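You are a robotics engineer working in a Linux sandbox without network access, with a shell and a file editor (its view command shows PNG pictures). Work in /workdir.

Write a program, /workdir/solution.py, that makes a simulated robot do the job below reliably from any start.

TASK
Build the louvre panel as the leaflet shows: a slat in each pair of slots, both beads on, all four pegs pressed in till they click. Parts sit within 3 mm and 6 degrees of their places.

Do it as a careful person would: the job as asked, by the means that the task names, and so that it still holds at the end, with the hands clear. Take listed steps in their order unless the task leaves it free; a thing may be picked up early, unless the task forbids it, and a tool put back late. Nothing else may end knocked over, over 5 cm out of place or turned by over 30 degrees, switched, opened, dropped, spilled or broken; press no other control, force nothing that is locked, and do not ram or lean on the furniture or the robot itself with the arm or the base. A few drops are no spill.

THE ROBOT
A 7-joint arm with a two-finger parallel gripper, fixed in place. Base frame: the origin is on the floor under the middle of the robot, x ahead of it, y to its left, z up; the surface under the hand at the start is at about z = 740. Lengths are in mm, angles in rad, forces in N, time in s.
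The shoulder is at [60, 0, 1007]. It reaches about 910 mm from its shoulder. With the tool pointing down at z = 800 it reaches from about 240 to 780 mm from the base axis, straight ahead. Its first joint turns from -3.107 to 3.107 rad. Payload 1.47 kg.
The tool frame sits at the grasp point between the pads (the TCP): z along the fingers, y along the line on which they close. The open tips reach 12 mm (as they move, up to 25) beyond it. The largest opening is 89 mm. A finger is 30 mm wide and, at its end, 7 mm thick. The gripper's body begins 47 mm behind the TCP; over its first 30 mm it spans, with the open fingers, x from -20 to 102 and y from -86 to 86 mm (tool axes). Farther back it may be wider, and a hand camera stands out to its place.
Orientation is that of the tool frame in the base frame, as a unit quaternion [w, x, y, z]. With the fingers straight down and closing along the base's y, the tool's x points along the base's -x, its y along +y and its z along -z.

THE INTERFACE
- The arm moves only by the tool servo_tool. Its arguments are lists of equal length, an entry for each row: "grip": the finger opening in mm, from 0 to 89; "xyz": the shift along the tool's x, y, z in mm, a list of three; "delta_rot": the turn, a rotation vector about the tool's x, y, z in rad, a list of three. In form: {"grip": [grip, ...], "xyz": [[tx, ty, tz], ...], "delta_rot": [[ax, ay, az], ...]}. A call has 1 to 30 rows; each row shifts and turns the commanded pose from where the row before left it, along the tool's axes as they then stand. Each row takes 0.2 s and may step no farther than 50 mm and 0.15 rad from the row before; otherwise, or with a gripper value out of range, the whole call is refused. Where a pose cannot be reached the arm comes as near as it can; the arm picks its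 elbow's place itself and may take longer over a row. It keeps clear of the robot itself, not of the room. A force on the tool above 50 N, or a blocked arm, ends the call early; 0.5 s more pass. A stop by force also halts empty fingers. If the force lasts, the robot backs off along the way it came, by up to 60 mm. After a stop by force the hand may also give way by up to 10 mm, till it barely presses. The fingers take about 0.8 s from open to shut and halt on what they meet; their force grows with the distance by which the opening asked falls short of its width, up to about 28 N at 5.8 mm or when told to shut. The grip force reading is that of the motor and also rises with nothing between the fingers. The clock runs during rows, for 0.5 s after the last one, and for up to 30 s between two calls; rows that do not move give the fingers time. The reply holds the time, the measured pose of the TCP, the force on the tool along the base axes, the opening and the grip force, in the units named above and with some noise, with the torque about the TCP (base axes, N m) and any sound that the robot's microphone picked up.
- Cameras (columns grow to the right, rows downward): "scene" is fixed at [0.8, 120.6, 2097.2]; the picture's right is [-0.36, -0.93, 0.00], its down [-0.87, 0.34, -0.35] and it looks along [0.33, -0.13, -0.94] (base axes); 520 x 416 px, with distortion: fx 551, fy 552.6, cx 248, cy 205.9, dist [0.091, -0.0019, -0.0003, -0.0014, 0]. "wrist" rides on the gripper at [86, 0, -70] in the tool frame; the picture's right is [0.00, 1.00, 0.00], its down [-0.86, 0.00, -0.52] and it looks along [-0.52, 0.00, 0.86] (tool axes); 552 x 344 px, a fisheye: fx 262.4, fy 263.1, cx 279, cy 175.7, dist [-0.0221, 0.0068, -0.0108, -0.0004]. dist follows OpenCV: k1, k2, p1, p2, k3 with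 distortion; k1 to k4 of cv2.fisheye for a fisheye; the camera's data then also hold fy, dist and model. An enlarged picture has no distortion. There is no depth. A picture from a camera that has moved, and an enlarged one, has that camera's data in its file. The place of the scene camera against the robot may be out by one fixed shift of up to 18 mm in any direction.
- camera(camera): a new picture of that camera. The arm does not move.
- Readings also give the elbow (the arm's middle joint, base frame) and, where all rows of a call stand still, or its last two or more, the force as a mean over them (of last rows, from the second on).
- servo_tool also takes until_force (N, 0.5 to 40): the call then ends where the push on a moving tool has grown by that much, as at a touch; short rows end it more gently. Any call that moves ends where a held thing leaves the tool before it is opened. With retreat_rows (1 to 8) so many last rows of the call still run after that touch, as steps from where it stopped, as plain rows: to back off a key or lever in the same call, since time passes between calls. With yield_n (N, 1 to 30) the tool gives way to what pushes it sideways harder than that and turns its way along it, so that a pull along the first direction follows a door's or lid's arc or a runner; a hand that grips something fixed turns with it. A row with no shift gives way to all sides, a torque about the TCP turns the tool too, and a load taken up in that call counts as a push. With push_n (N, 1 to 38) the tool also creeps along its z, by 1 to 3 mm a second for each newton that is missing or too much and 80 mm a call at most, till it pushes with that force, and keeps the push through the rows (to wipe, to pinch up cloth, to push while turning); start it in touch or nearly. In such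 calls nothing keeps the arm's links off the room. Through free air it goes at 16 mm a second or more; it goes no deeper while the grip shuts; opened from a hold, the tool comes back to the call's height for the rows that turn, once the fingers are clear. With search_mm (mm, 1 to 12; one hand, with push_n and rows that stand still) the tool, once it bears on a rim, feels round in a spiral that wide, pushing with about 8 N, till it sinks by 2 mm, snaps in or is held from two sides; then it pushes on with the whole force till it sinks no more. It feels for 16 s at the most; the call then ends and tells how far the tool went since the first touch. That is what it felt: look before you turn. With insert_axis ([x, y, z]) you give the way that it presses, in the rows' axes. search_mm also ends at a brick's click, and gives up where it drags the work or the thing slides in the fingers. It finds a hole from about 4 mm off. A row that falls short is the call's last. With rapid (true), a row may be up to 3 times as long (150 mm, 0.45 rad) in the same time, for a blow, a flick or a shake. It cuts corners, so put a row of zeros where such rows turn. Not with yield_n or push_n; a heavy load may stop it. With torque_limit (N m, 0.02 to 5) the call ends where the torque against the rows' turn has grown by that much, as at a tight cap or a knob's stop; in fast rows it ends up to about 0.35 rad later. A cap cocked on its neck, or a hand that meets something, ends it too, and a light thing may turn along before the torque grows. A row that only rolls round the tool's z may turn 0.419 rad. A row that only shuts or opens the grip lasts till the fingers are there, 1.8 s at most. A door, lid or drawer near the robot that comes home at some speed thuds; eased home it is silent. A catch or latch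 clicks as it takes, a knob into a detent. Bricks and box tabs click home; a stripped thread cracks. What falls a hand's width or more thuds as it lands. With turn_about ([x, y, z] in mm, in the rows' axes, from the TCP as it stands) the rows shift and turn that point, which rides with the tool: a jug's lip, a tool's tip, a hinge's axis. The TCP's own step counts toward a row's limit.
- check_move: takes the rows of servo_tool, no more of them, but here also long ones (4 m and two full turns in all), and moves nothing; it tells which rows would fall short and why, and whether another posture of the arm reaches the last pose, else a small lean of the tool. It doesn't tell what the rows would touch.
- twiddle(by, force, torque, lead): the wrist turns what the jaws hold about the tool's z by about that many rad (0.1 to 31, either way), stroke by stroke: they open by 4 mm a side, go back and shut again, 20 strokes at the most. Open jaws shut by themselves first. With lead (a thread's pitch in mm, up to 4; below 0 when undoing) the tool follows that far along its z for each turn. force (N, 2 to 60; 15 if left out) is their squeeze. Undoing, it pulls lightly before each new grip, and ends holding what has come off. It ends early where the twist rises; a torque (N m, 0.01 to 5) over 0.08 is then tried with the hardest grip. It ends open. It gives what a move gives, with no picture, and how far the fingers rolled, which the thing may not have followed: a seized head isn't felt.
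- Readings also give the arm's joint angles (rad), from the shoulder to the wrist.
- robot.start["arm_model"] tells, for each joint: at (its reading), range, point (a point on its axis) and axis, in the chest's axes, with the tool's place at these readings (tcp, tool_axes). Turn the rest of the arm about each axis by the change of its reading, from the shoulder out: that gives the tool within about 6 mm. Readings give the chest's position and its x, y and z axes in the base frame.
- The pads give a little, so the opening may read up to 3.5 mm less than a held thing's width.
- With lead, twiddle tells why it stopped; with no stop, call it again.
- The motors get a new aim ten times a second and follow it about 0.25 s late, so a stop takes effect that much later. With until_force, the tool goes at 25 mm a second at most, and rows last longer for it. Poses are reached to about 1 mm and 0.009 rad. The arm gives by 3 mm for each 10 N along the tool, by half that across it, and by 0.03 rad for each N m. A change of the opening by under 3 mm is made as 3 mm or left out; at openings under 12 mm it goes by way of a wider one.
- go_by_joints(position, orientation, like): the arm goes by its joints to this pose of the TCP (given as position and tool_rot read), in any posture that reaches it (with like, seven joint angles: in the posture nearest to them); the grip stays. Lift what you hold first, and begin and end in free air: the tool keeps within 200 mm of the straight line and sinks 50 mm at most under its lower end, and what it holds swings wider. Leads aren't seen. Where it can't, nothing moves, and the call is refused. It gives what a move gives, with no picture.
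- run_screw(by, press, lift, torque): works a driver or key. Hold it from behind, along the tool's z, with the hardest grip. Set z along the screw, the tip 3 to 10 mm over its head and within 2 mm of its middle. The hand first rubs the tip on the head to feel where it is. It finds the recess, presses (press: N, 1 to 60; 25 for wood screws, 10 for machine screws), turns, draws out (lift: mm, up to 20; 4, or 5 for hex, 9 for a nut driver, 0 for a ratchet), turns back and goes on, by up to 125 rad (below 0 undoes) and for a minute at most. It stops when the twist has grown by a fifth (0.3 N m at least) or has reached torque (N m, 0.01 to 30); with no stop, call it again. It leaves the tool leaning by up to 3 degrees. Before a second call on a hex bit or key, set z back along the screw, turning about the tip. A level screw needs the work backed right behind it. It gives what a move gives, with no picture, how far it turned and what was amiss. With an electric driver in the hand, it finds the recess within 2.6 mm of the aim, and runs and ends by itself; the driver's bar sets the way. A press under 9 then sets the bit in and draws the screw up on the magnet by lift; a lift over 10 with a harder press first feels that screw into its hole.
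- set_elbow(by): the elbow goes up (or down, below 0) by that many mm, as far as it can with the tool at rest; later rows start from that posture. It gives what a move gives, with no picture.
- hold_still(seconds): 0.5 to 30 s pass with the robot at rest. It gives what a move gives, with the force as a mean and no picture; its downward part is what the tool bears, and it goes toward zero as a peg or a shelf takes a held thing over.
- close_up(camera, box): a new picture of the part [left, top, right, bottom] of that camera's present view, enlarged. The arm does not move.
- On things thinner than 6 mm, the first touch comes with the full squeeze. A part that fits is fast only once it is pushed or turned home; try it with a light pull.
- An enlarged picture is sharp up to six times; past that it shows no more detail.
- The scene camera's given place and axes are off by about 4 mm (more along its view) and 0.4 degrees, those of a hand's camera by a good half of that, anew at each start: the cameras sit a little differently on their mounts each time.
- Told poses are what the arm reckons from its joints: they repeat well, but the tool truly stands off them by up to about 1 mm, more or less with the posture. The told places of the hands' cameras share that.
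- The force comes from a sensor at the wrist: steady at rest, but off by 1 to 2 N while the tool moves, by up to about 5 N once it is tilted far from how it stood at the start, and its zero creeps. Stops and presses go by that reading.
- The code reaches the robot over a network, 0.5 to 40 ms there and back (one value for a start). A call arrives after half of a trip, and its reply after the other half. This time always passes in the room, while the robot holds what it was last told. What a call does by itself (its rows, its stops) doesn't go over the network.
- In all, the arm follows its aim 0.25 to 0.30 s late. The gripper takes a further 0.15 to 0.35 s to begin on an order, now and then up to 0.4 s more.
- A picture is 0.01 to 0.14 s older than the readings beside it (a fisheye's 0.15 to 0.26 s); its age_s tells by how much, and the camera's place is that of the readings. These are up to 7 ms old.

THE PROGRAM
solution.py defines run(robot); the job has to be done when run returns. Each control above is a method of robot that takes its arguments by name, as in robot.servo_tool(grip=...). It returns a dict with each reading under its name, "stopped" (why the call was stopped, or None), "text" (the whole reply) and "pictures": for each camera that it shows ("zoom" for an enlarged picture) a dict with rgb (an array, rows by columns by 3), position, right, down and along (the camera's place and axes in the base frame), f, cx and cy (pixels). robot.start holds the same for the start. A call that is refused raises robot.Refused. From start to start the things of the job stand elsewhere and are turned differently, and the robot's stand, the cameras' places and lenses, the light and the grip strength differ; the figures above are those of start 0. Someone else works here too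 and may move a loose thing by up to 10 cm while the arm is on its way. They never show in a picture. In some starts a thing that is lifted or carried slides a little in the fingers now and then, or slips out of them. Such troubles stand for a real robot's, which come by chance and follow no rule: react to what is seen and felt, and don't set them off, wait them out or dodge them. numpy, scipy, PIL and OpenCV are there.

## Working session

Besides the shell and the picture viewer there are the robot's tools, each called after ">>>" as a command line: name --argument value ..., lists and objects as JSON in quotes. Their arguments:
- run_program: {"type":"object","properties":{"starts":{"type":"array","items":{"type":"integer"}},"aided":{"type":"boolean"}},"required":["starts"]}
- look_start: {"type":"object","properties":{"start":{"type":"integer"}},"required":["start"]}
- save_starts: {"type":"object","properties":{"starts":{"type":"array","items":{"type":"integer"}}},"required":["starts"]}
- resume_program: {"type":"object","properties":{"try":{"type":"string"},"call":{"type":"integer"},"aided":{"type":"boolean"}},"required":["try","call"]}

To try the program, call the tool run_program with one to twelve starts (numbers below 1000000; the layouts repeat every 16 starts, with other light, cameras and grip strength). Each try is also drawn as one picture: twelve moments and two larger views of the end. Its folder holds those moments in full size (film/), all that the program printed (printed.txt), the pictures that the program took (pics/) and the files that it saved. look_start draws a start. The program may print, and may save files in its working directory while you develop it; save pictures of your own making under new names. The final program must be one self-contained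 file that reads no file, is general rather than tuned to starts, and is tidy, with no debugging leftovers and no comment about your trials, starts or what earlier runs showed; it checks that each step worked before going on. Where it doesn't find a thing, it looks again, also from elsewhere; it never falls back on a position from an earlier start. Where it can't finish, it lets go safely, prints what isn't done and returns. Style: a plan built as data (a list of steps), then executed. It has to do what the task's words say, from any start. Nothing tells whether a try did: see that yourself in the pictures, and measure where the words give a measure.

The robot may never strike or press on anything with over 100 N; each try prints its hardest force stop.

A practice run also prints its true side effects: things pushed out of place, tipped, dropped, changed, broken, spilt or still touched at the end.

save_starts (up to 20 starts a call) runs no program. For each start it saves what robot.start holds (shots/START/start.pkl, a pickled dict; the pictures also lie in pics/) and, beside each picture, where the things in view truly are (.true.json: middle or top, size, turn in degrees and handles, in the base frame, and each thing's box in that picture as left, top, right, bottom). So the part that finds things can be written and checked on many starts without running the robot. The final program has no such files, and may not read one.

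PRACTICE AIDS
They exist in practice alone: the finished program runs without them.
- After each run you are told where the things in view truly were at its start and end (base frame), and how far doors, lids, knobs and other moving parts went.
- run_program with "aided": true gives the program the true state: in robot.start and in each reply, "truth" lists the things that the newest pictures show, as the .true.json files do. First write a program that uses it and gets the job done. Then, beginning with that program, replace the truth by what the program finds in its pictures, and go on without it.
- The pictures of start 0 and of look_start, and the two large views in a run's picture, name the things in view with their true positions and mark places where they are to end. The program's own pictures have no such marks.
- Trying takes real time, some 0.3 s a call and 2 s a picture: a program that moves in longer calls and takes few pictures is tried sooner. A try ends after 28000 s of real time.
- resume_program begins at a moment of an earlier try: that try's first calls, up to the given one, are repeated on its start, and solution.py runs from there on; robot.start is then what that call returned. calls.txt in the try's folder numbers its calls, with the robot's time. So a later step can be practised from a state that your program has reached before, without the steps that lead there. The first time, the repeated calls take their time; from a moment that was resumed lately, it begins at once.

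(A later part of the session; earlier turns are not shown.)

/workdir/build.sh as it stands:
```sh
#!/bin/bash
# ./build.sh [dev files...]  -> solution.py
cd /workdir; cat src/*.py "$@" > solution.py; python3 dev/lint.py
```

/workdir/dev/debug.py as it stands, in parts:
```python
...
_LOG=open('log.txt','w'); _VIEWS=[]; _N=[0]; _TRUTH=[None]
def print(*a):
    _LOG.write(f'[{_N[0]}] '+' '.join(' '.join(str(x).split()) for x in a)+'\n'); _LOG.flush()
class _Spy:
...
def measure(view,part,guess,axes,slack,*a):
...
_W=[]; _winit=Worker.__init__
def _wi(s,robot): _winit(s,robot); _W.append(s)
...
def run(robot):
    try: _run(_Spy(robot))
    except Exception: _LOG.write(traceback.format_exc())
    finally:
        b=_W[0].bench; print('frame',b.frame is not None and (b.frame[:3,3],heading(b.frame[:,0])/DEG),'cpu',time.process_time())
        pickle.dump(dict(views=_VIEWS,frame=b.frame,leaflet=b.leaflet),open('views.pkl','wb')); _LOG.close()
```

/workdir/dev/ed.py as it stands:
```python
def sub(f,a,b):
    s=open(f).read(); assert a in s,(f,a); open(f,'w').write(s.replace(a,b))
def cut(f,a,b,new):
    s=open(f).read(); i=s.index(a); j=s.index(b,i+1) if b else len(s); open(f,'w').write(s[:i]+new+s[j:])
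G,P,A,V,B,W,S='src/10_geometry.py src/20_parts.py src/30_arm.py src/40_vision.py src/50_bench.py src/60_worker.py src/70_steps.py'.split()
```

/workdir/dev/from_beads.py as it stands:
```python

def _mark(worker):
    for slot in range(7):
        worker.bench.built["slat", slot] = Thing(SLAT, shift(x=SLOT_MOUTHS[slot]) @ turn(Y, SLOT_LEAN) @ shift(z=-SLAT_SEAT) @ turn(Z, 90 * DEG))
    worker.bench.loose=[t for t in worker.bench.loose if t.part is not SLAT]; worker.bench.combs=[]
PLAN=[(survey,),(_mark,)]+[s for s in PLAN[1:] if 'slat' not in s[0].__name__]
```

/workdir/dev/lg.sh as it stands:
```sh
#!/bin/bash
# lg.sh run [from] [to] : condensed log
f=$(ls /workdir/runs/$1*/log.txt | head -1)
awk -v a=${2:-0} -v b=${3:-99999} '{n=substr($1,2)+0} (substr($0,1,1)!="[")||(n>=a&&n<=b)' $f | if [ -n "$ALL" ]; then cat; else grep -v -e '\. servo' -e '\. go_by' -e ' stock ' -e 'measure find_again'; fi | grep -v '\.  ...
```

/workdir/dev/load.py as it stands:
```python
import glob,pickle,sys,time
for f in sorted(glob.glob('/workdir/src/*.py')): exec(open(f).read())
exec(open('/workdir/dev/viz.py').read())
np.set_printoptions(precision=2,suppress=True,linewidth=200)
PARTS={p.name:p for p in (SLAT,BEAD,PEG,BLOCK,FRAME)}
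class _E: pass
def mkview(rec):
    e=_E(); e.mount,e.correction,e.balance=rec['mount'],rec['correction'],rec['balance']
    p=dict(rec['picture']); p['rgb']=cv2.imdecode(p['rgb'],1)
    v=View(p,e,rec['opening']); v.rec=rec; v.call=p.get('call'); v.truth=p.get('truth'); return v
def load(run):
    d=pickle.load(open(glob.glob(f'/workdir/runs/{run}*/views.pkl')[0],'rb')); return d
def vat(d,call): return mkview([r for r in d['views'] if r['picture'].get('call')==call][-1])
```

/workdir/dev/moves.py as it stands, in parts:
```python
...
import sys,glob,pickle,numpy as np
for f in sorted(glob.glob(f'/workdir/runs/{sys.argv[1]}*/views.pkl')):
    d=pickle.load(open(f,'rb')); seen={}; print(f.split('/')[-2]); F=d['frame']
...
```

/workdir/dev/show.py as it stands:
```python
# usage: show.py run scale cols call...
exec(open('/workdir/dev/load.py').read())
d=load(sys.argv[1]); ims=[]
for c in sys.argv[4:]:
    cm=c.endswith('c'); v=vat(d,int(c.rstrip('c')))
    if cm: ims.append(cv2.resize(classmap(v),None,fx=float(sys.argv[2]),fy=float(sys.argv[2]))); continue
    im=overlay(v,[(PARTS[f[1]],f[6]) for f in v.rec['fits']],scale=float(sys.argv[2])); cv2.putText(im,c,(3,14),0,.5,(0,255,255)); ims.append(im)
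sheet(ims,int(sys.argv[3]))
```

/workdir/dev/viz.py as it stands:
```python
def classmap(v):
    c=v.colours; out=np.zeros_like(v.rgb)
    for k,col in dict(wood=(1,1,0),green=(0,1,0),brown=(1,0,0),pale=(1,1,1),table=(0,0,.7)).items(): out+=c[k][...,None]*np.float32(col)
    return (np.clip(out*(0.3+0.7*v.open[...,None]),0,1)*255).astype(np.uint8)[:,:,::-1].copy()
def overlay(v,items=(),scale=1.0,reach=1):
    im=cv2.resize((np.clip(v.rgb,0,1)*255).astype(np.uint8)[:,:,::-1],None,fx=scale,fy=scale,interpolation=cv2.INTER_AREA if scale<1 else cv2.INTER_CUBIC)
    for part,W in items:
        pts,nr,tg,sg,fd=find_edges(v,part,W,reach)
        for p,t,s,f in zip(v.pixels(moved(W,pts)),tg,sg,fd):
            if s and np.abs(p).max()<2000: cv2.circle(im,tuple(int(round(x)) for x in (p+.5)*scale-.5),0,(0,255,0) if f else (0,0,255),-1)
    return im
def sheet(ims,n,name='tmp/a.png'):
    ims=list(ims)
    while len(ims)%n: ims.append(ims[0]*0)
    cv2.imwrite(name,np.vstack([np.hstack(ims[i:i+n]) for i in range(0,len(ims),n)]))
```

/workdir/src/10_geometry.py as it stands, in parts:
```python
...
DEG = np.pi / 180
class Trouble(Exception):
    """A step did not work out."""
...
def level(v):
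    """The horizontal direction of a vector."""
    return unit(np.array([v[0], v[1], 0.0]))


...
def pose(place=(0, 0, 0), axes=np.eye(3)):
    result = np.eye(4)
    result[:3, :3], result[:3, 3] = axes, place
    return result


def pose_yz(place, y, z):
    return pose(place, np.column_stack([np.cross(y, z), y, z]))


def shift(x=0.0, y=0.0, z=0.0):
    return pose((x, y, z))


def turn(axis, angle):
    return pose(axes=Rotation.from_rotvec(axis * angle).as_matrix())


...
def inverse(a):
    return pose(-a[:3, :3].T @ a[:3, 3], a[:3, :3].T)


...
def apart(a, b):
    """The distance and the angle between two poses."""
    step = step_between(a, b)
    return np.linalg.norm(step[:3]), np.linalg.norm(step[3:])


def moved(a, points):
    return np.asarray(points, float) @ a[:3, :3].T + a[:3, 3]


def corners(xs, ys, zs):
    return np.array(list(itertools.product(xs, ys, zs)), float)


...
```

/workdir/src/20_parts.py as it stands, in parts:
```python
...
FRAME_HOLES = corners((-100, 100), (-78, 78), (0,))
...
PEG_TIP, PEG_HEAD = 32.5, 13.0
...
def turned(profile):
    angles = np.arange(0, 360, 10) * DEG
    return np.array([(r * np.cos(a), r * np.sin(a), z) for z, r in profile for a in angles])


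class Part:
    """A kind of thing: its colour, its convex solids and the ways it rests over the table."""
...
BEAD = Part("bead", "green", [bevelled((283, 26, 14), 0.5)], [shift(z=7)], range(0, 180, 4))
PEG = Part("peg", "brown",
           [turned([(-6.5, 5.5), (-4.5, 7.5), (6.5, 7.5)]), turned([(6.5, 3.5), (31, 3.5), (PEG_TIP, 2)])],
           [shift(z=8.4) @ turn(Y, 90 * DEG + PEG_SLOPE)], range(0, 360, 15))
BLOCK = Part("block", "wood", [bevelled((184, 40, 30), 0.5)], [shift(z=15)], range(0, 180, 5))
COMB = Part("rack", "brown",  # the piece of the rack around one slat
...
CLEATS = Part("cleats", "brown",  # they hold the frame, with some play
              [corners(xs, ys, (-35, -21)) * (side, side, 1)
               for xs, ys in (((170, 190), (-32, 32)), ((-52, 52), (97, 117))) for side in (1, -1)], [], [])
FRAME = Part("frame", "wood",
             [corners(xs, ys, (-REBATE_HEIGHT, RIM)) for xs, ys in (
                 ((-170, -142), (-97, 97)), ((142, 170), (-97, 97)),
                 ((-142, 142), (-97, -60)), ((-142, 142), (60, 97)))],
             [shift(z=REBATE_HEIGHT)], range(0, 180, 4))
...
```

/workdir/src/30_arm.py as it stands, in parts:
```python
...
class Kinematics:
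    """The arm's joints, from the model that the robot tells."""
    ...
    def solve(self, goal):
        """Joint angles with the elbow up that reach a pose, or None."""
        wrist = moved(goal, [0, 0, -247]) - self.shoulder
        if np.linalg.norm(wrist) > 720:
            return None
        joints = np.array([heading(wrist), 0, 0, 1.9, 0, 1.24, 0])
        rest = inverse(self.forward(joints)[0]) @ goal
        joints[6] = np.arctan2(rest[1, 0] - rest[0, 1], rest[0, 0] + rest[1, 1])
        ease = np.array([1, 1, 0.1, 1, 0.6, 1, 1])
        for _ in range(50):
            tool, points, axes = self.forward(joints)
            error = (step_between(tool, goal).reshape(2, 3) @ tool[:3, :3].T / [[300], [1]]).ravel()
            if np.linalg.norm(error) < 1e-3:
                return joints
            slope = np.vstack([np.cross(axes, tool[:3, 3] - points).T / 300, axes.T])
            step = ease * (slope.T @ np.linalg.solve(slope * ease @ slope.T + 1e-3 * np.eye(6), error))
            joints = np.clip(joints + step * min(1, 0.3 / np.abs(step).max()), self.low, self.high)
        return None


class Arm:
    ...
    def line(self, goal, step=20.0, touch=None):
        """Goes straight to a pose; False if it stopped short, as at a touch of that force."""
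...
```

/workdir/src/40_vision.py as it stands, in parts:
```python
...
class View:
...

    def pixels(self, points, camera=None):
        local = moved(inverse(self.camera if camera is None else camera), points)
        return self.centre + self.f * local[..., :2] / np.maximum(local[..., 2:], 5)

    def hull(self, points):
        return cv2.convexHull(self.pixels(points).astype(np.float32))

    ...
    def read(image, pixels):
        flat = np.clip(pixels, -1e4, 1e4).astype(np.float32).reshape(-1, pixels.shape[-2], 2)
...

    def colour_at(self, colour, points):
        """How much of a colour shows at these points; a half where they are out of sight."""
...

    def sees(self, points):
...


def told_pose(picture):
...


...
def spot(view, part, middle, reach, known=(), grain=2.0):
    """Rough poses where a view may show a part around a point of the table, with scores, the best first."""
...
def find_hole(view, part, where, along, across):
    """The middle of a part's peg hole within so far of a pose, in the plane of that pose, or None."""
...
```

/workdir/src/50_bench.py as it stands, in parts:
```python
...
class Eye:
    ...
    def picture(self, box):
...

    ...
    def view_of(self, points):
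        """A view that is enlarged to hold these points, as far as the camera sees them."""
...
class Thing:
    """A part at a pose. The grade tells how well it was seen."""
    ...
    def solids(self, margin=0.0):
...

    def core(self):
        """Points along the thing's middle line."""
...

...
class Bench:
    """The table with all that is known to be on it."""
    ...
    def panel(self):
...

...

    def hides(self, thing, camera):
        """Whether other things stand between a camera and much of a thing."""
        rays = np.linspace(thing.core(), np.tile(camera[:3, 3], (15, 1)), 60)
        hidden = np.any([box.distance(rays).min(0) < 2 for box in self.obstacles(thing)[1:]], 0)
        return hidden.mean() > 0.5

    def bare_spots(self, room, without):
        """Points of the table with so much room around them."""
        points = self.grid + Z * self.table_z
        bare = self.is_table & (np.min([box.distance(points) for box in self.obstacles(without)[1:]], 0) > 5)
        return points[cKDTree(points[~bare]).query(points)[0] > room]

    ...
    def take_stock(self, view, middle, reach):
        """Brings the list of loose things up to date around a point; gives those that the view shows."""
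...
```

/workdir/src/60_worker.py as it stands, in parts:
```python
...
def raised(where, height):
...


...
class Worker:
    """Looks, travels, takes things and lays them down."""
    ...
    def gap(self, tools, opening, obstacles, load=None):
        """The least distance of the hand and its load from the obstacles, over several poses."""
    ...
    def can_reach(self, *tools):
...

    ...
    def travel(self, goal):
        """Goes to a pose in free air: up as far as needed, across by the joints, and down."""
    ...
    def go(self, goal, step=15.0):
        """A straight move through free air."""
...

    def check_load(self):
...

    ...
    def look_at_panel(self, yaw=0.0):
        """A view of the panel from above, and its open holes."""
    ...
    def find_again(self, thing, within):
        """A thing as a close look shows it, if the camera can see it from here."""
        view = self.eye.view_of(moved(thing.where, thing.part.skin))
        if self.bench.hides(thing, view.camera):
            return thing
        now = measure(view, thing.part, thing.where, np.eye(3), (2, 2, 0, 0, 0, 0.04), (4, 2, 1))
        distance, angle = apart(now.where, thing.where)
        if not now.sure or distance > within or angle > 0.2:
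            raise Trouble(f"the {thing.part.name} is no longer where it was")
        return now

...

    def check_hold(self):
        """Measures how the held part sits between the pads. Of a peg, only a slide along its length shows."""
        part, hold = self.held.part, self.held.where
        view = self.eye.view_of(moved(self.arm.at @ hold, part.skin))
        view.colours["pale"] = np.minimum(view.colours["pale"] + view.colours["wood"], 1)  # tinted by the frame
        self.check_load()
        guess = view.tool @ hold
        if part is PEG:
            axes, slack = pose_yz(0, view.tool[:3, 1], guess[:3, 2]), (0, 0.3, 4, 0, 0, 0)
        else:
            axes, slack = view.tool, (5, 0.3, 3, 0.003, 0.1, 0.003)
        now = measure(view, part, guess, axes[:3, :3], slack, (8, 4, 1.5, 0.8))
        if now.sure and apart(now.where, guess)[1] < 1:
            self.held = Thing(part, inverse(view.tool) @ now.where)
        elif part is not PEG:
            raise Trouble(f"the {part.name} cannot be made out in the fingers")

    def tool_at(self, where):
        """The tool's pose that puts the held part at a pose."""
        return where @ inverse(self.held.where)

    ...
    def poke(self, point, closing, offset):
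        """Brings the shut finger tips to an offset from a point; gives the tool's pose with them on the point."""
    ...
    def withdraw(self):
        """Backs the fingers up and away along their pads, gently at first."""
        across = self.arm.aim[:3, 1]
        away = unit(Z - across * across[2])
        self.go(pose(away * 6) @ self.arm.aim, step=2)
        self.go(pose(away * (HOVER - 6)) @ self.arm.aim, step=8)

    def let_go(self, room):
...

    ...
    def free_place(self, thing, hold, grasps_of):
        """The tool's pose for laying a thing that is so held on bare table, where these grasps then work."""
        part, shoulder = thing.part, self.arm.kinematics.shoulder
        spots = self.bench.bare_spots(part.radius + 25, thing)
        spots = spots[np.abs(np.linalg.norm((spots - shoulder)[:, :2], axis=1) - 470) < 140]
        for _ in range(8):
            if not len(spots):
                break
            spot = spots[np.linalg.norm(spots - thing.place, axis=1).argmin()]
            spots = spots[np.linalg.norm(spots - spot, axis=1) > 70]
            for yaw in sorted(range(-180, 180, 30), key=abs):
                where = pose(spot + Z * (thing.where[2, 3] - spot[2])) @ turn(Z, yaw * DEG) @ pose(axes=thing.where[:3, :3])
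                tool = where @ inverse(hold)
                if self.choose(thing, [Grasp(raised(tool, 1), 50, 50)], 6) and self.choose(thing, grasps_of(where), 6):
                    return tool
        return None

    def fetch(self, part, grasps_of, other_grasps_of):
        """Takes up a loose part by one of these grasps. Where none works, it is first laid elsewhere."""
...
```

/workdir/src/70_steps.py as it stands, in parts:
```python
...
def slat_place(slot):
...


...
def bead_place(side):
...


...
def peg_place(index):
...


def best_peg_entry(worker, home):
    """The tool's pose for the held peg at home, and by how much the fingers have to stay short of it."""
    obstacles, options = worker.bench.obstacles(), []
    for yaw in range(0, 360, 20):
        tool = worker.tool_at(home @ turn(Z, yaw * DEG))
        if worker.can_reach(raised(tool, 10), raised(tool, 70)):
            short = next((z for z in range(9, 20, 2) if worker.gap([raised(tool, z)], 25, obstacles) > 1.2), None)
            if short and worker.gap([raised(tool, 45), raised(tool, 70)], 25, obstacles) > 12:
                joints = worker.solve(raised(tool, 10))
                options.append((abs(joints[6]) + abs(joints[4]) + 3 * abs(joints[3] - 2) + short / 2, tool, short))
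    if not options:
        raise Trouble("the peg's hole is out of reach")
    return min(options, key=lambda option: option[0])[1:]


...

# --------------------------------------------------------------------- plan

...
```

View /workdir/runs/020_start0/film.png

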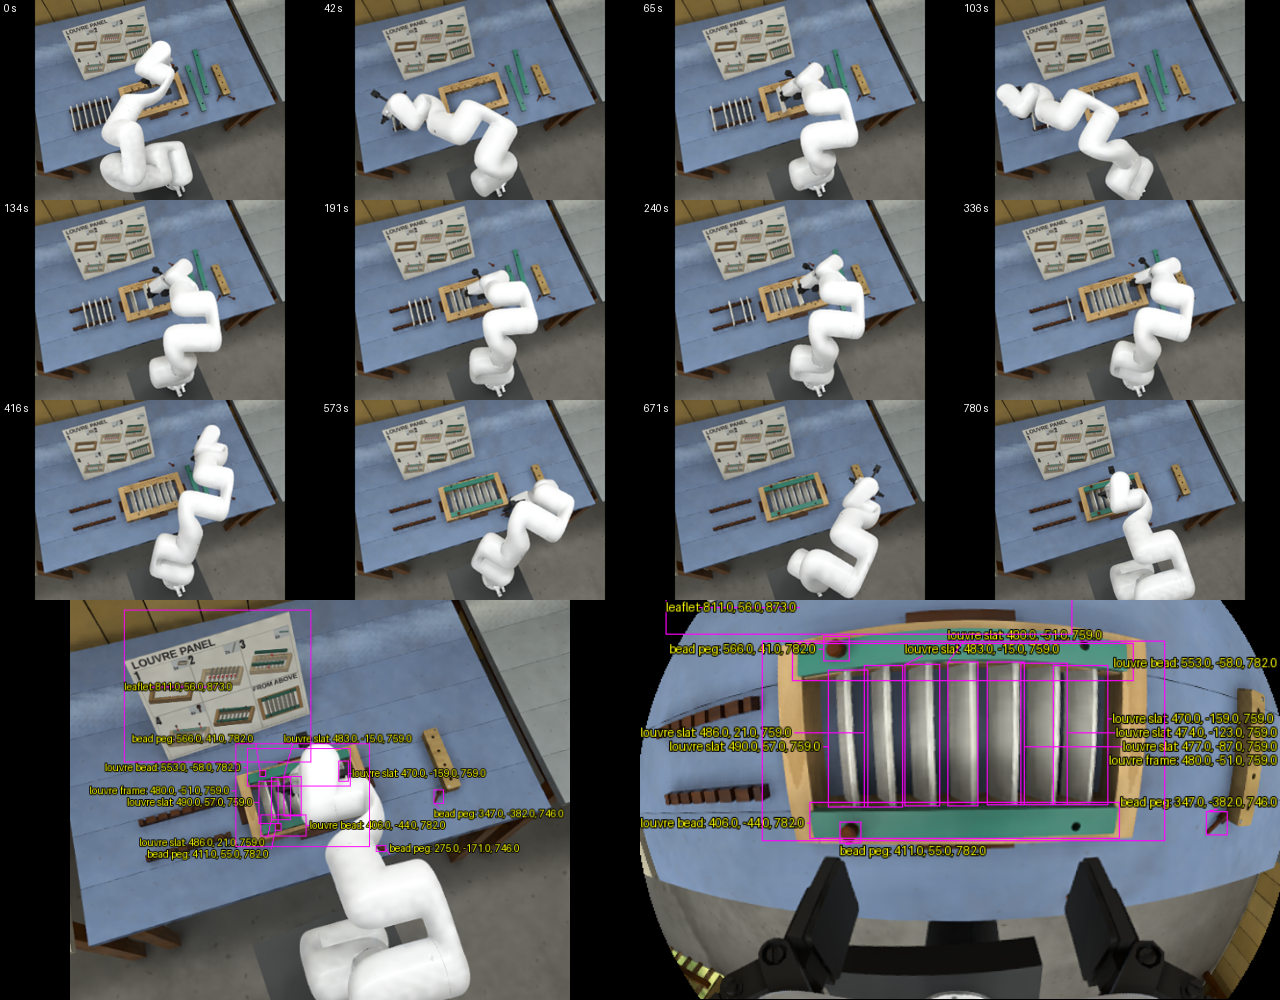

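```bash
cd /workdir && cat > tmp/t.py <<'EOF'
exec(open('/workdir/dev/load.py').read())
import re
rows=[]
for run,st in (('016_start9',9),('020_start3',3),('020_start0',0),('016_start11',11),('016_start8',8)):
    K=Kinematics(pickle.load(open(f'shots/{st}/start.pkl','rb')))
    log=open(f'runs/{run}/log.txt').read()
    ref=[int(x) for x in re.findall(r'\[(\d+)\] REFUSED',log)]
    d=load(run); seen=set()
    for r in d['views']:
        c=r['picture'].get('call')
        if c in seen: continue
        seen.add(c)
        tool=told_pose(r['picture'])@inverse(r['mount']); j=K.solve(tool)
        if j is not None: rows.append((j[3],run,c,any(0<c-x<=3 for x in ref),j))
print(K.low,K.high)
for r in sorted(rows,key=lambda r:-r[0])[:22]: print(r[1:])
print([r[1:] for r in rows if r[3]])
print(min(rows,key=lambda r:r[4][1]))
EOF
python3 tmp/t.py
```

```text
[-2.93 -1.9  -2.93  0.65 -2.93 -1.54 -2.93] [2.93 1.94 2.93 3.04 2.93 2.99 2.93]
('020_start0', 390, True, array([-0.56, -0.97, -0.  ,  3.03,  0.01,  0.62, -0.01]))
('016_start9', 399, True, array([-0.72, -0.93,  0.  ,  3.02, -0.  ,  0.6 ,  0.  ]))
('020_start3', 478, True, array([-0.91, -0.82, -0.  ,  2.97, -0.  ,  0.54, -0.  ]))
('020_start3', 368, True, array([-0.68, -0.81,  0.  ,  2.97, -0.  ,  0.53, -0.  ]))
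('020_start0', 531, True, array([-0.41, -0.84,  0.  ,  2.83, -0.  ,  0.7 ,  0.  ]))
('020_start0', 17, False, array([-0.12, -0.6 , -0.  ,  2.83,  0.01,  0.46, -0.03]))
('020_start3', 17, False, array([-0.04, -0.59,  0.  ,  2.83, -0.06,  0.46,  0.11]))
('016_start9', 17, False, array([-0.09, -0.59, -0.  ,  2.83,  0.05,  0.45, -0.1 ]))
('016_start8', 457, False, array([-0.86, -0.51, -0.  ,  2.8 ,  0.01,  0.39, -0.01]))
('016_start8', 17, False, array([-0.06, -0.53, -0.  ,  2.78,  0.02,  0.43, -0.05]))
('020_start3', 389, False, array([-0.85, -0.44,  0.  ,  2.75, -0.02,  0.38,  0.02]))
('020_start3', 376, False, array([-0.68,  0.02,  0.  ,  2.72, -0.  ,  0.39, -0.12]))
('020_start3', 393, False, array([-0.78, -0.04, -0.15,  2.71,  2.47,  0.45, -2.77]))
('020_start3', 372, False, array([-0.68, -0.15,  0.  ,  2.71, -0.  ,  0.58, -0.12]))
('020_start3', 397, False, array([-0.84,  0.15, -0.12,  2.7 ,  2.57,  0.61, -2.92]))
('016_start8', 313, False, array([-0.77, -0.37, -0.  ,  2.69,  0.01,  0.36, -0.02]))
('020_start3', 432, False, array([-0.68, -0.36,  0.  ,  2.68, -0.  ,  0.36,  0.  ]))
('020_start3', 482, False, array([-0.42,  0.01,  0.02,  2.67, -1.15,  0.99,  2.59]))
('016_start9', 224, False, array([-0.67, -0.34, -0.  ,  2.67,  0.01,  0.36, -0.02]))
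('020_start3', 304, False, array([-0.12, -0.19,  0.  ,  2.67, -0.  ,  0.66,  1.54]))
('016_start9', 351, False, array([-0.92, -0.34, -0.  ,  2.67,  0.  ,  0.36, -0.01]))
('020_start3', 122, False, array([-0.04, -0.48,  0.  ,  2.65, -0.02,  0.74,  0.07]))
[('016_start9', 399, True, array([-0.72, -0.93,  0.  ,  3.02, -0.  ,  0.6 ,  0.  ])), ('020_start3', 368, True, array([-0.68, -0.81,  0.  ,  2.97, -0.  ,  0.53, -0.  ])), ('020_start3', 478, True, array([-0.91, -0.82, -0.  ,  2.97, -0.  ,  0.54, -0.  ])), ('020_start0', 390, True, array([-0.56, -0.97, -0.  ,  3.03,  0.01,  0.62, -0.01])), ('020_start0', 531, True, array([-0.41, -0.84,  0.  ,  2.83, -0.  ,  0.7 ,  0.  ])), ('016_start11', 474, True, array([ 2.02,  0.03, -0.  ,  1.83, -0.01,  0.74,  0.01])), ('016_start11', 516, True, array([ 2.02,  0.03, -0.  ,  1.82, -0.01,  0.74,  0.  ])), ('016_start11', 558, True, array([ 2.02,  0.02,  0.  ,  1.83, -0.01,  0.74,  0.01]))]
(np.float64(3.034033925294959), '020_start0', 390, True, array([-0.56, -0.97, -0.  ,  3.03,  0.01,  0.62, -0.01]))
```

```bash
cd /workdir && python3 - <<'EOF'
exec(open('dev/ed.py').read())
sub(A,'''            if np.linalg.norm(error) < 1e-3:
                return joints
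''','''            if np.linalg.norm(error) < 1e-3:
                return joints if joints[1] > -0.68 else None
''')
sub(A,'"""Joint angles with the elbow up that reach a pose, or None."""','"""Joint angles that reach a pose with the elbow up and not far behind the robot, or None."""')
sub(P,'''BLOCK = Part(''','''PEG_POINT = Part("peg", "brown", [turned([(16, 3.5), (31, 3.5), (PEG_TIP, 2)])], [], [])
BLOCK = Part(''')
# occlusion
sub(V,'''    def pixels(self, points, camera=None):''','''    def cover(self, solids):
        """Counts what lies behind these solids as out of sight."""
        for solid in solids:
            if moved(inverse(self.camera), solid)[:, 2].min() > 5:
                cv2.fillConvexPoly(self.open, np.clip(self.hull(solid), -2e4, 2e4).astype(np.int32), 0)

    def pixels(self, points, camera=None):''')
cut(B,'    def hides(','    def bare_spots(','''    def taller_than(self, thing):
        """The solids that may hide a part of a thing."""
        top = moved(thing.where, thing.part.vertices)[:, 2].max()
        others = [other for other in self.loose if other.sure] + self.panel() + [Thing(FRAME, self.frame)]
        return [solid for other in others for solid in other.solids(1) if solid[:, 2].max() > top + 8]

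''')
sub(W,'''        if self.bench.hides(thing, view.camera):
            return thing
''','''        view.cover(self.bench.taller_than(thing))
        if thing.part is PEG and view.sees(thing.core()).mean() < 0.5:
            return thing
''')
cut(W,'    def check_hold(','    def tool_at(','''    def check_hold(self):
        """Measures how the held part sits between the pads."""
        part, hold = self.held.part, self.held.where
        view = self.eye.view_of(moved(self.arm.at @ hold, part.skin))
        view.colours["pale"] = np.minimum(view.colours["pale"] + view.colours["wood"], 1)  # tinted by the frame
        self.check_load()
        guess = view.tool @ hold
        now = measure(view, part, guess, view.tool[:3, :3], (5, 0.3, 3, 0.003, 0.1, 0.003), (8, 4, 1.5, 0.8))
        if not now.sure or apart(now.where, guess)[1] > 1:
            raise Trouble(f"the {part.name} cannot be made out in the fingers")
        self.held = Thing(part, inverse(view.tool) @ now.where)

''')
sub(W,'''        self.go(pose(away * 6) @ self.arm.aim, step=2)
''','''        sag = max(0.0, self.arm.at[2, 3] - self.arm.aim[2, 3])
        self.go(pose(away * 6 + Z * sag) @ self.arm.aim, step=2)
''')
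cut(S,'def best_peg_entry(','# --------------------------------------------------------------------- plan','''def peg_depth(worker, tool):
    """How far the fingers have room to go down with a peg from this pose."""
    obstacles = worker.bench.obstacles()
    return next((depth for depth in range(17, 0, -1) if worker.gap([raised(tool, -depth)], 25, obstacles) > 1.2), 0)


def best_peg_entry(worker, hole, beside):
    """The easiest pose of the tool that holds the peg upright with its tip at a hole."""
    options = []
    for yaw in range(0, 360, 20):
        tool = worker.tool_at(pose(hole + Z * PEG_TIP) @ turn(X, np.pi) @ turn(Z, yaw * DEG))
        above = [raised(pose(beside) @ tool, height) for height in (20, 45)]
        if worker.can_reach(raised(tool, -16), *above) and worker.gap(above, 25, worker.bench.obstacles()) > 12:
            joints, depth = worker.solve(tool), peg_depth(worker, tool)
            if depth >= 7:
                options.append((abs(joints[6]) + abs(joints[4]) + 3 * abs(joints[3] - 2) - depth / 2, tool))
    if not options:
        raise Trouble("the peg's hole is out of reach")
    return min(options, key=lambda option: option[0])[1]


def way_to_hole(worker, hole):
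    """With the held peg's tip resting on the bead, one picture shows the way from the tip to the hole."""
    guess = worker.arm.at @ worker.held.where
    view = worker.eye.view_of(np.vstack([moved(guess, PEG_POINT.skin), hole + turned([(0, 8)])]))
    axes = pose_yz(0, view.tool[:3, 1], guess[:3, 2])[:3, :3]
    point = measure(view, PEG_POINT, guess, axes, (0, 1, 5, 0.02, 0, 0), (6, 3, 1.5, 0.8))
    tip, camera = moved(point.where, Z * PEG_TIP), view.camera[:3, 3]
    expected = camera + (hole - camera) * (tip - camera)[2] / (hole - camera)[2]
    mouth = find_hole(view, BEAD, pose_yz(expected, level(view.tool[:3, 1]), Z), 7, 4)
    print('way', point.grade, tip, hole, expected, mouth)
    if mouth is None or not point.sure:
        raise Trouble("the peg's tip and its hole cannot be made out")
    return mouth - tip


def set_peg(worker, index):
    """Rests a peg's tip on the bead beside its hole, sees how far off the hole is, and stands the peg in it."""
    arm, bench = worker.arm, worker.bench
    looks = (worker.look_at_panel(yaw * DEG)[1] for yaw in (0, 35, -35))
    hole = next((holes[index] for holes in looks if index in holes), None)
    if hole is None:
        raise Trouble("the peg's hole is not to be seen")
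    worker.fetch(PEG, peg_grasps, peg_shifting_grasps)
    inward = -bench.frame[:3, 1] * np.sign(FRAME_HOLES[index, 1])
    tool = best_peg_entry(worker, hole, 3 * inward)
    beside = 3 * inward - 12 * bench.frame[:3, 0] * np.sign(bench.frame[:3, 0] @ tool[:3, 0])
    worker.travel(raised(pose(beside) @ tool, 20))
    for _ in range(3):
        worker.go(raised(pose(beside) @ tool, 10), step=4)
        if arm.line(raised(pose(beside) @ tool, -8), step=0.7, touch=2.5):
            raise Trouble("the peg's tip does not meet the bead")
        worker.check_load()
        tool = pose(way_to_hole(worker, hole) + arm.at[:3, 3], arm.aim[:3, :3])
        worker.go(raised(arm.aim, 10), step=4)
        worker.go(raised(tool, 10), step=4)
        worker.go(raised(tool, 3), step=2)
        stray = (arm.at - tool)[:3, 3] * [1, 1, 0]
        worker.go(pose(1.5 * Z - stray) @ tool)
        print('stray', stray, (arm.at - tool)[:3, 3])
        depth = peg_depth(worker, tool)
        arm.line(pose(-depth * Z - stray) @ tool, step=1, touch=7)
        worker.check_load()
        print('peg in', depth, (arm.at - tool)[:3, 3], arm.force)
        if tool[2, 3] - arm.at[2, 3] > 4:
            return worker.let_go(10)
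        worker.go(raised(tool, 10), step=3)
    raise Trouble("the peg does not enter its hole")


def peg_is_home(worker, index):
    """Sees the peg stand in its hole, and presses it down till it clicks."""
    arm, bench, place = worker.arm, worker.bench, peg_place(index)
    view, holes = worker.look_at_panel()
    top = moved(bench.frame @ place, -Z * PEG_HEAD / 2)
    print('peg brown', view.colour_at("brown", top + corners((0,), (0,), range(-4, 9, 2))))
    if index in holes or view.colour_at("brown", top + corners((0,), (0,), range(-4, 9, 2))).mean() < 0.4:
        return False
    bench.built["peg", index] = Thing(PEG, raised(place, 22))
    tool = worker.poke(top, np.cross(top - arm.kinematics.shoulder, Z), Z * 36)
    idle, clicks = arm.force, arm.clicks
    arm.line(raised(tool, -2), step=2, touch=3)
    print('peg top', arm.at[2, 3] - tool[2, 3])
    while arm.clicks == clicks and arm.force[2] - idle[2] < 38 and arm.aim[2, 3] > tool[2, 3] - 24:
        ease = np.clip(0.12 * (arm.force - idle) + 0.4 * (top - arm.at[:3, 3]), -1, 1) * [1, 1, 0]
        if not arm.line(pose(ease - 2.2 * Z) @ arm.aim, step=1.2):
            break
    print('press', arm.at[:3, 3] - tool[:3, 3], arm.force - idle, arm.clicks)
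    worker.withdraw()
    if arm.clicks > clicks:
        bench.built["peg", index] = Thing(PEG, place)
    return arm.clicks > clicks


''')
sub(W,'''                where = pose(spot + Z * (thing.where[2, 3] - spot[2])) @ turn(Z, yaw * DEG) @ pose(axes=thing.where[:3, :3])
''','''                where = pose((*spot[:2], thing.where[2, 3]), (turn(Z, yaw * DEG) @ thing.where)[:3, :3])
''')
# state dump for resuming
sub('dev/debug.py','''def print(*a):
''','''_STATES={}
def _state():
    w=_W[0]; b=w.bench; nm={id(v):k for k,v in globals().items() if isinstance(v,Part)}
    t=lambda x:(nm[id(x.part)],x.where,x.grade,x.sure)
    return dict(eye=(w.eye.mount,w.eye.correction,w.eye.balance,w.eye.count),aim=w.arm.aim,opening=w.arm.opening,table_z=b.table_z,frame=b.frame,leaflet=b.leaflet,
      loose=[t(x) for x in b.loose],fixed=[t(x) for x in b.fixed],built={k:t(x) for k,x in b.built.items()},is_table=np.packbits(b.is_table))
def print(*a):
    if a[0]=='==' and len(a)>1: _STATES[_N[0]]=dict(_state(),step=a[1])
''')
sub('dev/debug.py',"leaflet=b.leaflet),open('views.pkl'","leaflet=b.leaflet,states=_STATES),open('views.pkl'")
EOF
cat > dev/mkresume.py <<'EOF'
# mkresume.py run call [last step name] -> dev/resume.py
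import sys,pickle,glob,base64,zlib
d=pickle.load(open(glob.glob(f'/workdir/runs/{sys.argv[1]}*/views.pkl')[0],'rb'))
st=d['states'][int(sys.argv[2])]; last=sys.argv[3] if len(sys.argv)>3 else None
open('/workdir/dev/resume.py','w').write(f'''
import base64,zlib
_ST=pickle.loads(zlib.decompress(base64.b64decode({base64.b64encode(zlib.compress(pickle.dumps(st)))!r})))
_N[0]={sys.argv[2]}
_names=[s.name for s in PLAN]; PLAN=PLAN[_names.index(_ST['step']):{"_names.index(%r)+1"%last if last else ""}]
def _wi2(s,robot):
    _wi(s,robot); b=s.bench
    def t(x): r=Thing(globals()[x[0]],x[1],x[2]); r.sure=x[3]; return r
    s.eye.mount,s.eye.correction,s.eye.balance,s.eye.count=_ST['eye']; s.arm.aim=_ST['aim'] if _ST['aim'] is not None else s.arm.at; s.arm.opening=_ST['opening']
    b.table_z,b.frame,b.leaflet=_ST['table_z'],_ST['frame'],_ST['leaflet']
    b.loose=[t(x) for x in _ST['loose']]; b.fixed=[t(x) for x in _ST['fixed']]; b.built={{k:t(x) for k,x in _ST['built'].items()}}
    b.is_table=np.unpackbits(_ST['is_table'])[:len(b.grid)].astype(bool)
Worker.__init__=_wi2
''')
print(st['step'])
EOF
cat > tmp/t.py <<'EOF'
exec(open('/workdir/dev/load.py').read())
for run,call in (('020_start0',338),):
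    d=load(run); r=[r for r in d['views'] if r['picture'].get('call',0)<=call][-1]; b=Bench()
    built={('slat',i):('SLAT',slat_place(i),1,True) for i in range(7)}; built.update({('bead',i):('BEAD',bead_place(i),1,True) for i in range(2)})
    b.frame=d['frame']; b.leaflet=d['leaflet']; b.table_z=b.frame[2,3]-35; b.fixed=[Thing(CLEATS,b.frame)]
    for rec in d['views']:
        if rec['fits'] and rec['picture']['call']<13: v=mkview(rec); b.take_stock(v,v.camera[:3,3],480)
    b.loose=[t for t in b.loose if t.part in (PEG,BLOCK) and t.grade>0.4]
    d['states']={call:dict(step='fit peg 1',eye=(r['mount'],r['correction'],r['balance'],50),aim=None,opening=89,table_z=b.table_z,frame=d['frame'],leaflet=d['leaflet'],
      loose=[(t.part.name.upper(),t.where,t.grade,t.sure) for t in b.loose],fixed=[('CLEATS' if t.part is CLEATS else 'COMB',t.where,1,True) for t in b.fixed],built=built,is_table=np.packbits(b.is_table))}
    print([(t.part.name,t.place) for t in b.loose])
    pickle.dump(d,open(f'runs/{run}/views.pkl','wb'))
EOF
python3 tmp/t.py && python3 dev/mkresume.py 020_start0 338 && rm dev/from_beads.py && ./build.sh dev/debug.py dev/resume.py
```

```text
[('block', array([ 433.52, -428.09,  755.82])), ('peg', array([ 344.42, -375.43,  747.51])), ('peg', array([ 323.82, -446.02,  747.51])), ('peg', array([ 635.71, -223.51,  747.51])), ('peg', array([ 335.89, -170.72,  747.51]))]
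fit peg 1
```

>>> resume_program --try "020_start0" --call 338 --aided true

```text
start 0: the program ran to its end; ended at 855 s after 239 calls; force stops 0; side effects: none; picture: runs/021_start0/film.png
truly, at the start (base frame, mm): louvre slat middle [516.0, 378.0, 763.0], turned -95.0 degrees; louvre slat middle [513.0, 346.0, 763.0], turned -95.0 degrees; louvre slat middle [510.0, 314.0, 763.0], turned -95.0 degrees; louvre slat middle [508.0, 282.0, 763.0], turned -95.0 degrees; louvre slat middle [505.0, 251.0, 763.0], turned -95.0 degrees; louvre slat middle [503.0, 219.0, 763.0], turned -95.0 degrees; louvre slat middle [500.0, 187.0, 763.0], turned -95.0 degrees; louvre bead middle [451.0, -290.0, 747.0], turned 175.0 degrees; louvre bead middle [530.0, -359.0, 747.0], turned 169.0 degrees; bead peg middle [347.0, -382.0, 746.0], turned -169.0 degrees; bead peg middle [324.0, -448.0, 746.0], turned 101.0 degrees; bead peg middle [332.0, -172.0, 746.0], turned 150.0 degrees; bead peg middle [633.0, -222.0, 746.0], turned 92.0 degrees; louvre frame middle [480.0, -51.0, 759.0], turned -95.0 degrees; leaflet middle [811.0, 56.0, 873.0], turned -91.0 degrees
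truly, at the end (base frame, mm): louvre slat middle [486.0, 21.0, 759.0], turned -95.0 degrees; louvre slat middle [489.0, 57.0, 759.0], turned -95.0 degrees; louvre slat middle [483.0, -15.0, 759.0], turned 85.0 degrees; louvre slat middle [474.0, -122.0, 759.0], turned 85.0 degrees; louvre slat middle [480.0, -51.0, 759.0], turned -95.0 degrees; louvre slat middle [477.0, -86.0, 759.0], turned -95.0 degrees; louvre slat middle [470.0, -158.0, 759.0], turned -95.0 degrees; louvre bead middle [406.0, -44.0, 782.0], turned 85.0 degrees; louvre bead middle [553.0, -58.0, 782.0], turned -95.0 degrees; bead peg middle [347.0, -382.0, 746.0], turned -169.0 degrees; bead peg middle [327.0, -444.0, 746.0], turned 97.0 degrees; bead peg middle [332.0, -172.0, 746.0], turned 150.0 degrees; bead peg middle [633.0, -222.0, 746.0], turned 92.0 degrees; louvre frame middle [480.0, -51.0, 759.0], turned -95.0 degrees; leaflet middle [811.0, 56.0, 873.0], turned -91.0 degrees
```

```bash
cd /workdir && N=30 dev/lg.sh 021; c=$(grep 'measure way' runs/021*/log.txt | sed 's/\[\([0-9]*\)\].*/\1/' | head -2); python3 dev/show.py 021 1 2 $c
```

```text
[339] . camer t None None F None w None   {'taken': ''}
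[339] == fit peg 1
[342] follow [-0.25 -0.85] 0.21 [(0, [-0.4, -1.0]), (1, [0.3, 0.0]), (2, [-0.5, -0.1]), (3, [0.1, 0.5])]
[362] measure way_to_hole peg grade 0.69 [ 0. -0.19 -1.11] [-0.81 -0. -0. ] true-fit [-2.1 0.7 14.9] tilt 0
[362] way 0.6933333333333334 [413.12 44.41 791.42] [411.06 56.7 789.82] [414.6 56.32 791.42] [414.3 55.52 791.42]
[366] stray [0.22 0.39 0. ] [-0.28 -0.71 1.4 ]
[367] peg in 16 [ 0.02 -0.81 -0.5 ] [0.6 0.3 0.7]
[372] measure way_to_hole peg grade 0.52 [ 0. -0.03 -1.34] [ 0.26 0. -0. ] true-fit [-2.1 0.1 15.1] tilt 0
[372] way 0.52 [417.1 43.26 791.57] [411.06 56.7 789.82] [415.01 56.25 791.57] [414.51 55.52 791.57]
[376] stray [ 1.1 -0.46 0. ] [-0. 0.04 1.8 ]
[377] peg in 16 [-0.1 0.14 -0.2 ] [0.4 0.4 0.6]
[382] measure way_to_hole peg grade 0.79 [-0. 0.13 -0.91] [-0.5 0. 0. ] true-fit [-2. -0.3 14.5] tilt 0
[382] way 0.7866666666666666 [417.02 42.46 791.03] [411.06 56.7 789.82] [413.82 56.37 791.03] [414.37 55.39 791.03]
[386] stray [ 1.05 -0.13 0. ] [0.15 0.07 1.2 ]
[387] peg in 15 [0.35 0.17 0.1 ] [0.2 0.3 1.2]
[388] TROUBLE the peg does not enter its hole
[400] follow [0.07 0.25] -0.03 [(0, [-0.5, -0.9]), (1, [0.2, -0.0]), (2, [-0.4, -0.2]), (3, [0.2, 0.5])]
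[400] peg brown [0. 0. 0. 0. 0. 0. 0.]
[400] TROUBLE check failed
[400] == fit peg 1
[403] follow [0.03 0.04] -0.00 [(0, [-0.5, -0.9]), (1, [0.2, -0.0]), (2, [-0.4, -0.2]), (3, [0.2, 0.6])]
[423] measure way_to_hole peg grade 0.79 [-0. 0.09 -1.73] [-0.78 -0. -0. ] true-fit [-0.3 -0.3 14.2] tilt 0
[423] way 0.7866666666666666 [413.28 44.29 790.71] [411.57 56.78 789.82] [413.63 56.55 790.71] [413.34 55.44 790.71]
[427] stray [0.15 0.25 0. ] [0.25 0.15 1.8 ]
[428] peg in 12 [ 0.45 0.15 -0.2 ] [0.2 0.2 1.1]
[433] measure way_to_hole peg grade 0.76 [-0. 0.03 -1.88] [-0.25 -0. -0. ] true-fit [-0.2 -0. 14.2] tilt 0
[433] way 0.76 [416.18 42.85 790.66] [411.57 56.78 789.82] [413.54 56.54 790.66] [413.27 55.67 790.66]
[437] stray [ 0.81 -0.11 0. ] [-0.09 0.29 2.3 ]
[438] peg in 12 [0.01 0.39 0.1 ] [0.3 0.4 1.2]
[443] measure way_to_hole peg grade 0.76 [-0. 0.2 -1.86] [-0.37 0. -0. ] true-fit [-1. -0. 14.2] tilt 0
```

View /workdir/tmp/a.png

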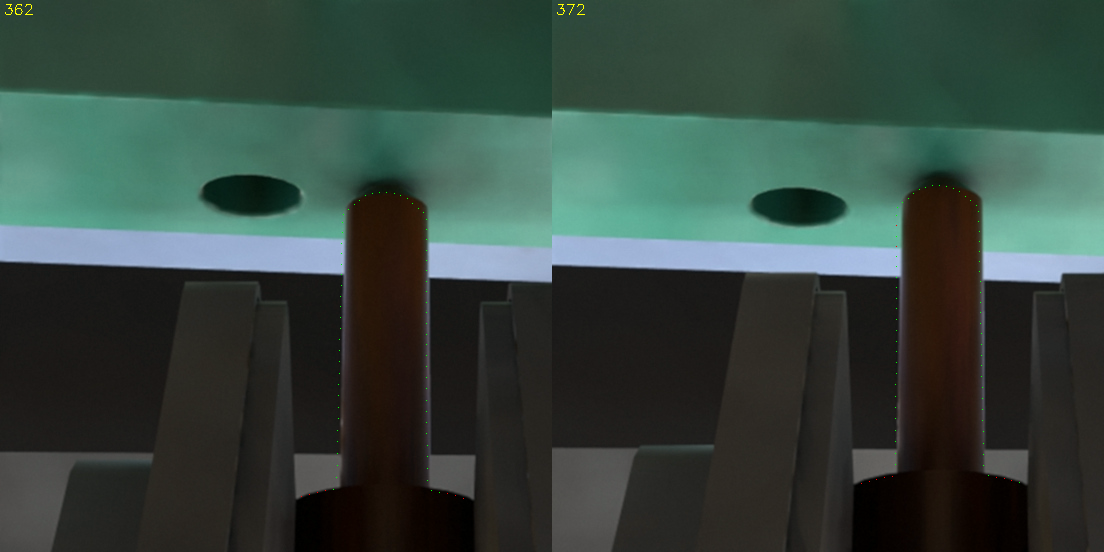

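```bash
cd /workdir && cat > tmp/t.py <<'EOF'
exec(open('/workdir/dev/load.py').read())
d=load('021'); ims=[]
rs=[r for r in d['views'] if any(f[0]=='way_to_hole' for f in r['fits'])]
for r in rs[::4]:
    v=mkview(r); w=r['fits'][0][6]; p=v.pixels(moved(w,Z*32)).astype(int)
    crop=v.rgb[p[1]-50:p[1]+50,p[0]-70:p[0]+70]
    g=(crop[...,1]-crop[...,0])/(crop[...,1]+crop[...,0]+0.05)
    for im in (np.clip(crop**0.6,0,1),np.dstack([np.clip(g+0.5,0,1)]*3),np.dstack([v.colours['green'][p[1]-50:p[1]+50,p[0]-70:p[0]+70]]*3)):
        ims.append(cv2.resize((im[...,::-1]*255).astype(np.uint8),None,fx=2.5,fy=2.5))
sheet(ims,3)
EOF
python3 tmp/t.py; cat dev/viz.py
```

```text
def classmap(v):
    c=v.colours; out=np.zeros_like(v.rgb)
    for k,col in dict(wood=(1,1,0),green=(0,1,0),brown=(1,0,0),pale=(1,1,1),table=(0,0,.7)).items(): out+=c[k][...,None]*np.float32(col)
    return (np.clip(out*(0.3+0.7*v.open[...,None]),0,1)*255).astype(np.uint8)[:,:,::-1].copy()
def overlay(v,items=(),scale=1.0,reach=1):
    im=cv2.resize((np.clip(v.rgb,0,1)*255).astype(np.uint8)[:,:,::-1],None,fx=scale,fy=scale,interpolation=cv2.INTER_AREA if scale<1 else cv2.INTER_CUBIC)
    for part,W in items:
        pts,nr,tg,sg,fd=find_edges(v,part,W,reach)
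        for p,t,s,f in zip(v.pixels(moved(W,pts)),tg,sg,fd):
            if s and np.abs(p).max()<2000: cv2.circle(im,tuple(int(round(x)) for x in (p+.5)*scale-.5),0,(0,255,0) if f else (0,0,255),-1)
    return im
def sheet(ims,n,name='tmp/a.png'):
    ims=list(ims)
    while len(ims)%n: ims.append(ims[0]*0)
    cv2.imwrite(name,np.vstack([np.hstack(ims[i:i+n]) for i in range(0,len(ims),n)]))
```

View /workdir/tmp/a.png

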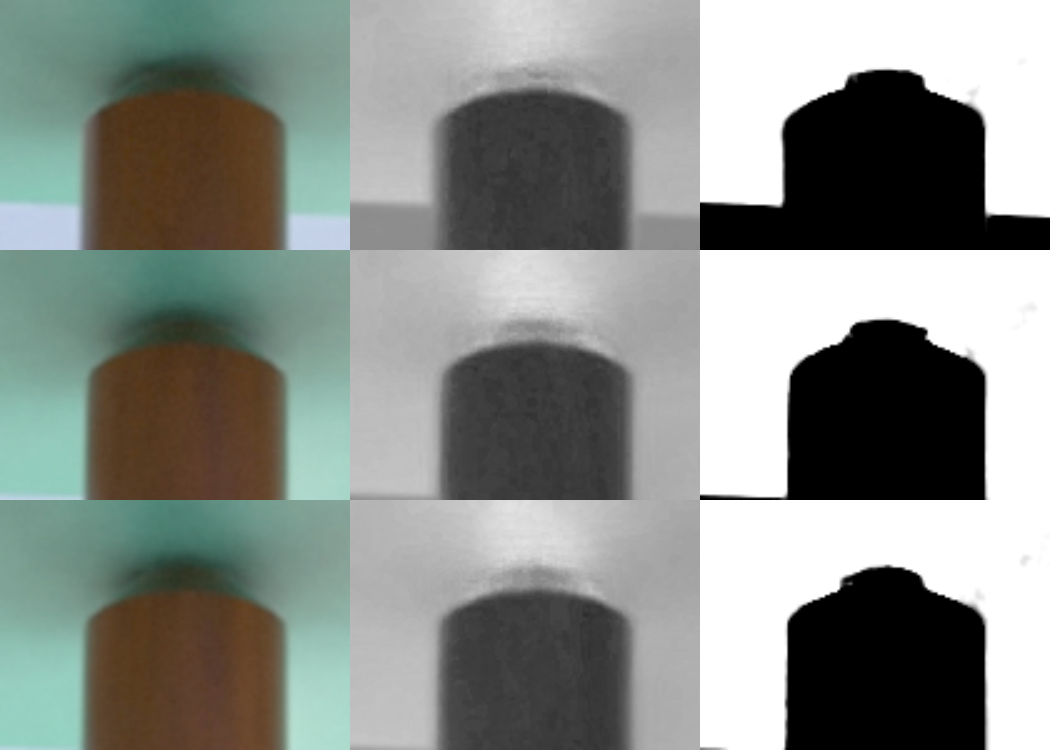

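```bash
cd /workdir && python3 - <<'EOF'
exec(open('dev/ed.py').read())
sub(P,'''PEG_POINT = Part("peg", "brown", [turned([(16, 3.5), (31, 3.5), (PEG_TIP, 2)])], [], [])''','''SHANK_END = Part("peg", "brown", [turned([(25, 3.5), (31, 3.5)])], [], [])  # less the chamfer, which mirrors the bead''')
sub(S,'PEG_POINT','SHANK_END')
sub(S,'(0, 1, 5, 0.02, 0, 0), (6, 3, 1.5, 0.8)','(0, 1, 5, 0, 0, 0), (7, 3, 1.5, 0.8)')
sub(S,'if mouth is None or not point.sure:','if mouth is None or point.grade < 0.35:')
EOF
cat > tmp/t.py <<'EOF'
exec(open('/workdir/dev/load.py').read())
d=load('021'); ims=[]
rs=[r for r in d['views'] if any(f[0]=='way_to_hole' for f in r['fits'])]
for r in rs:
    v=mkview(r); f=r['fits'][0]; out=[]
    for dz in (0,5,-5):
        t=measure(v,SHANK_END,f[2]@shift(z=dz),f[3],(0,1,5,0,0,0),(7,3,1.5,.8)); out.append((round(t.grade,2),(moved(t.where,Z*32.5)-moved(f[6],Z*32.5))[1:]))
    print(v.call,out)
EOF
python3 tmp/t.py | sed 's/np.float64//g'; ./build.sh dev/debug.py dev/resume.py
```

```text
362 [((0.73), array([-0.28, -0.63])), ((0.73), array([-0.28, -0.63])), ((0.69), array([-0.01,  2.55]))]
372 [((0.53), array([ 0.02, -0.68])), ((0.49), array([ 0.07, -0.75])), ((0.4), array([-0.1 ,  3.21]))]
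382 [((0.56), array([ 0.09, -0.7 ])), ((0.56), array([ 0.07, -0.7 ])), ((0.58), array([-0.14,  3.87]))]
423 [((0.76), array([-0.06, -0.73])), ((0.16), array([ 0.2 , -5.13])), ((0.76), array([-0.07, -0.72]))]
433 [((0.6), array([ 0.03, -0.61])), ((0.09), array([-0.5 , -7.12])), ((0.6), array([ 0.01, -0.61]))]
443 [((0.64), array([ 0.02, -0.68])), ((0.11), array([-0.7 , -6.45])), ((0.6), array([ 0.07, -0.67]))]
484 [((0.67), array([-0.36, -0.67])), ((0.11), array([-0.58, -5.49])), ((0.51), array([-0.34,  0.78]))]
494 [((0.6), array([ 0.07, -0.73])), ((0.11), array([ 0.16, -5.97])), ((0.6), array([-0.02, -0.68]))]
504 [((0.53), array([ 0.14, -0.71])), ((0.13), array([ 0.17, -5.25])), ((0.56), array([ 0.09, -0.69]))]
539 [((0.62), array([ 0.05, -0.74])), ((0.62), array([ 0.03, -0.74])), ((0.51), array([-0.32,  3.94]))]
549 [((0.6), array([ 0.08, -0.66])), ((0.6), array([ 0.08, -0.65])), ((0.62), array([0.04, 4.39]))]
559 [((0.6), array([ 0.01, -0.68])), ((0.6), array([ 0.  , -0.69])), ((0.6), array([0.04, 5.13]))]
```

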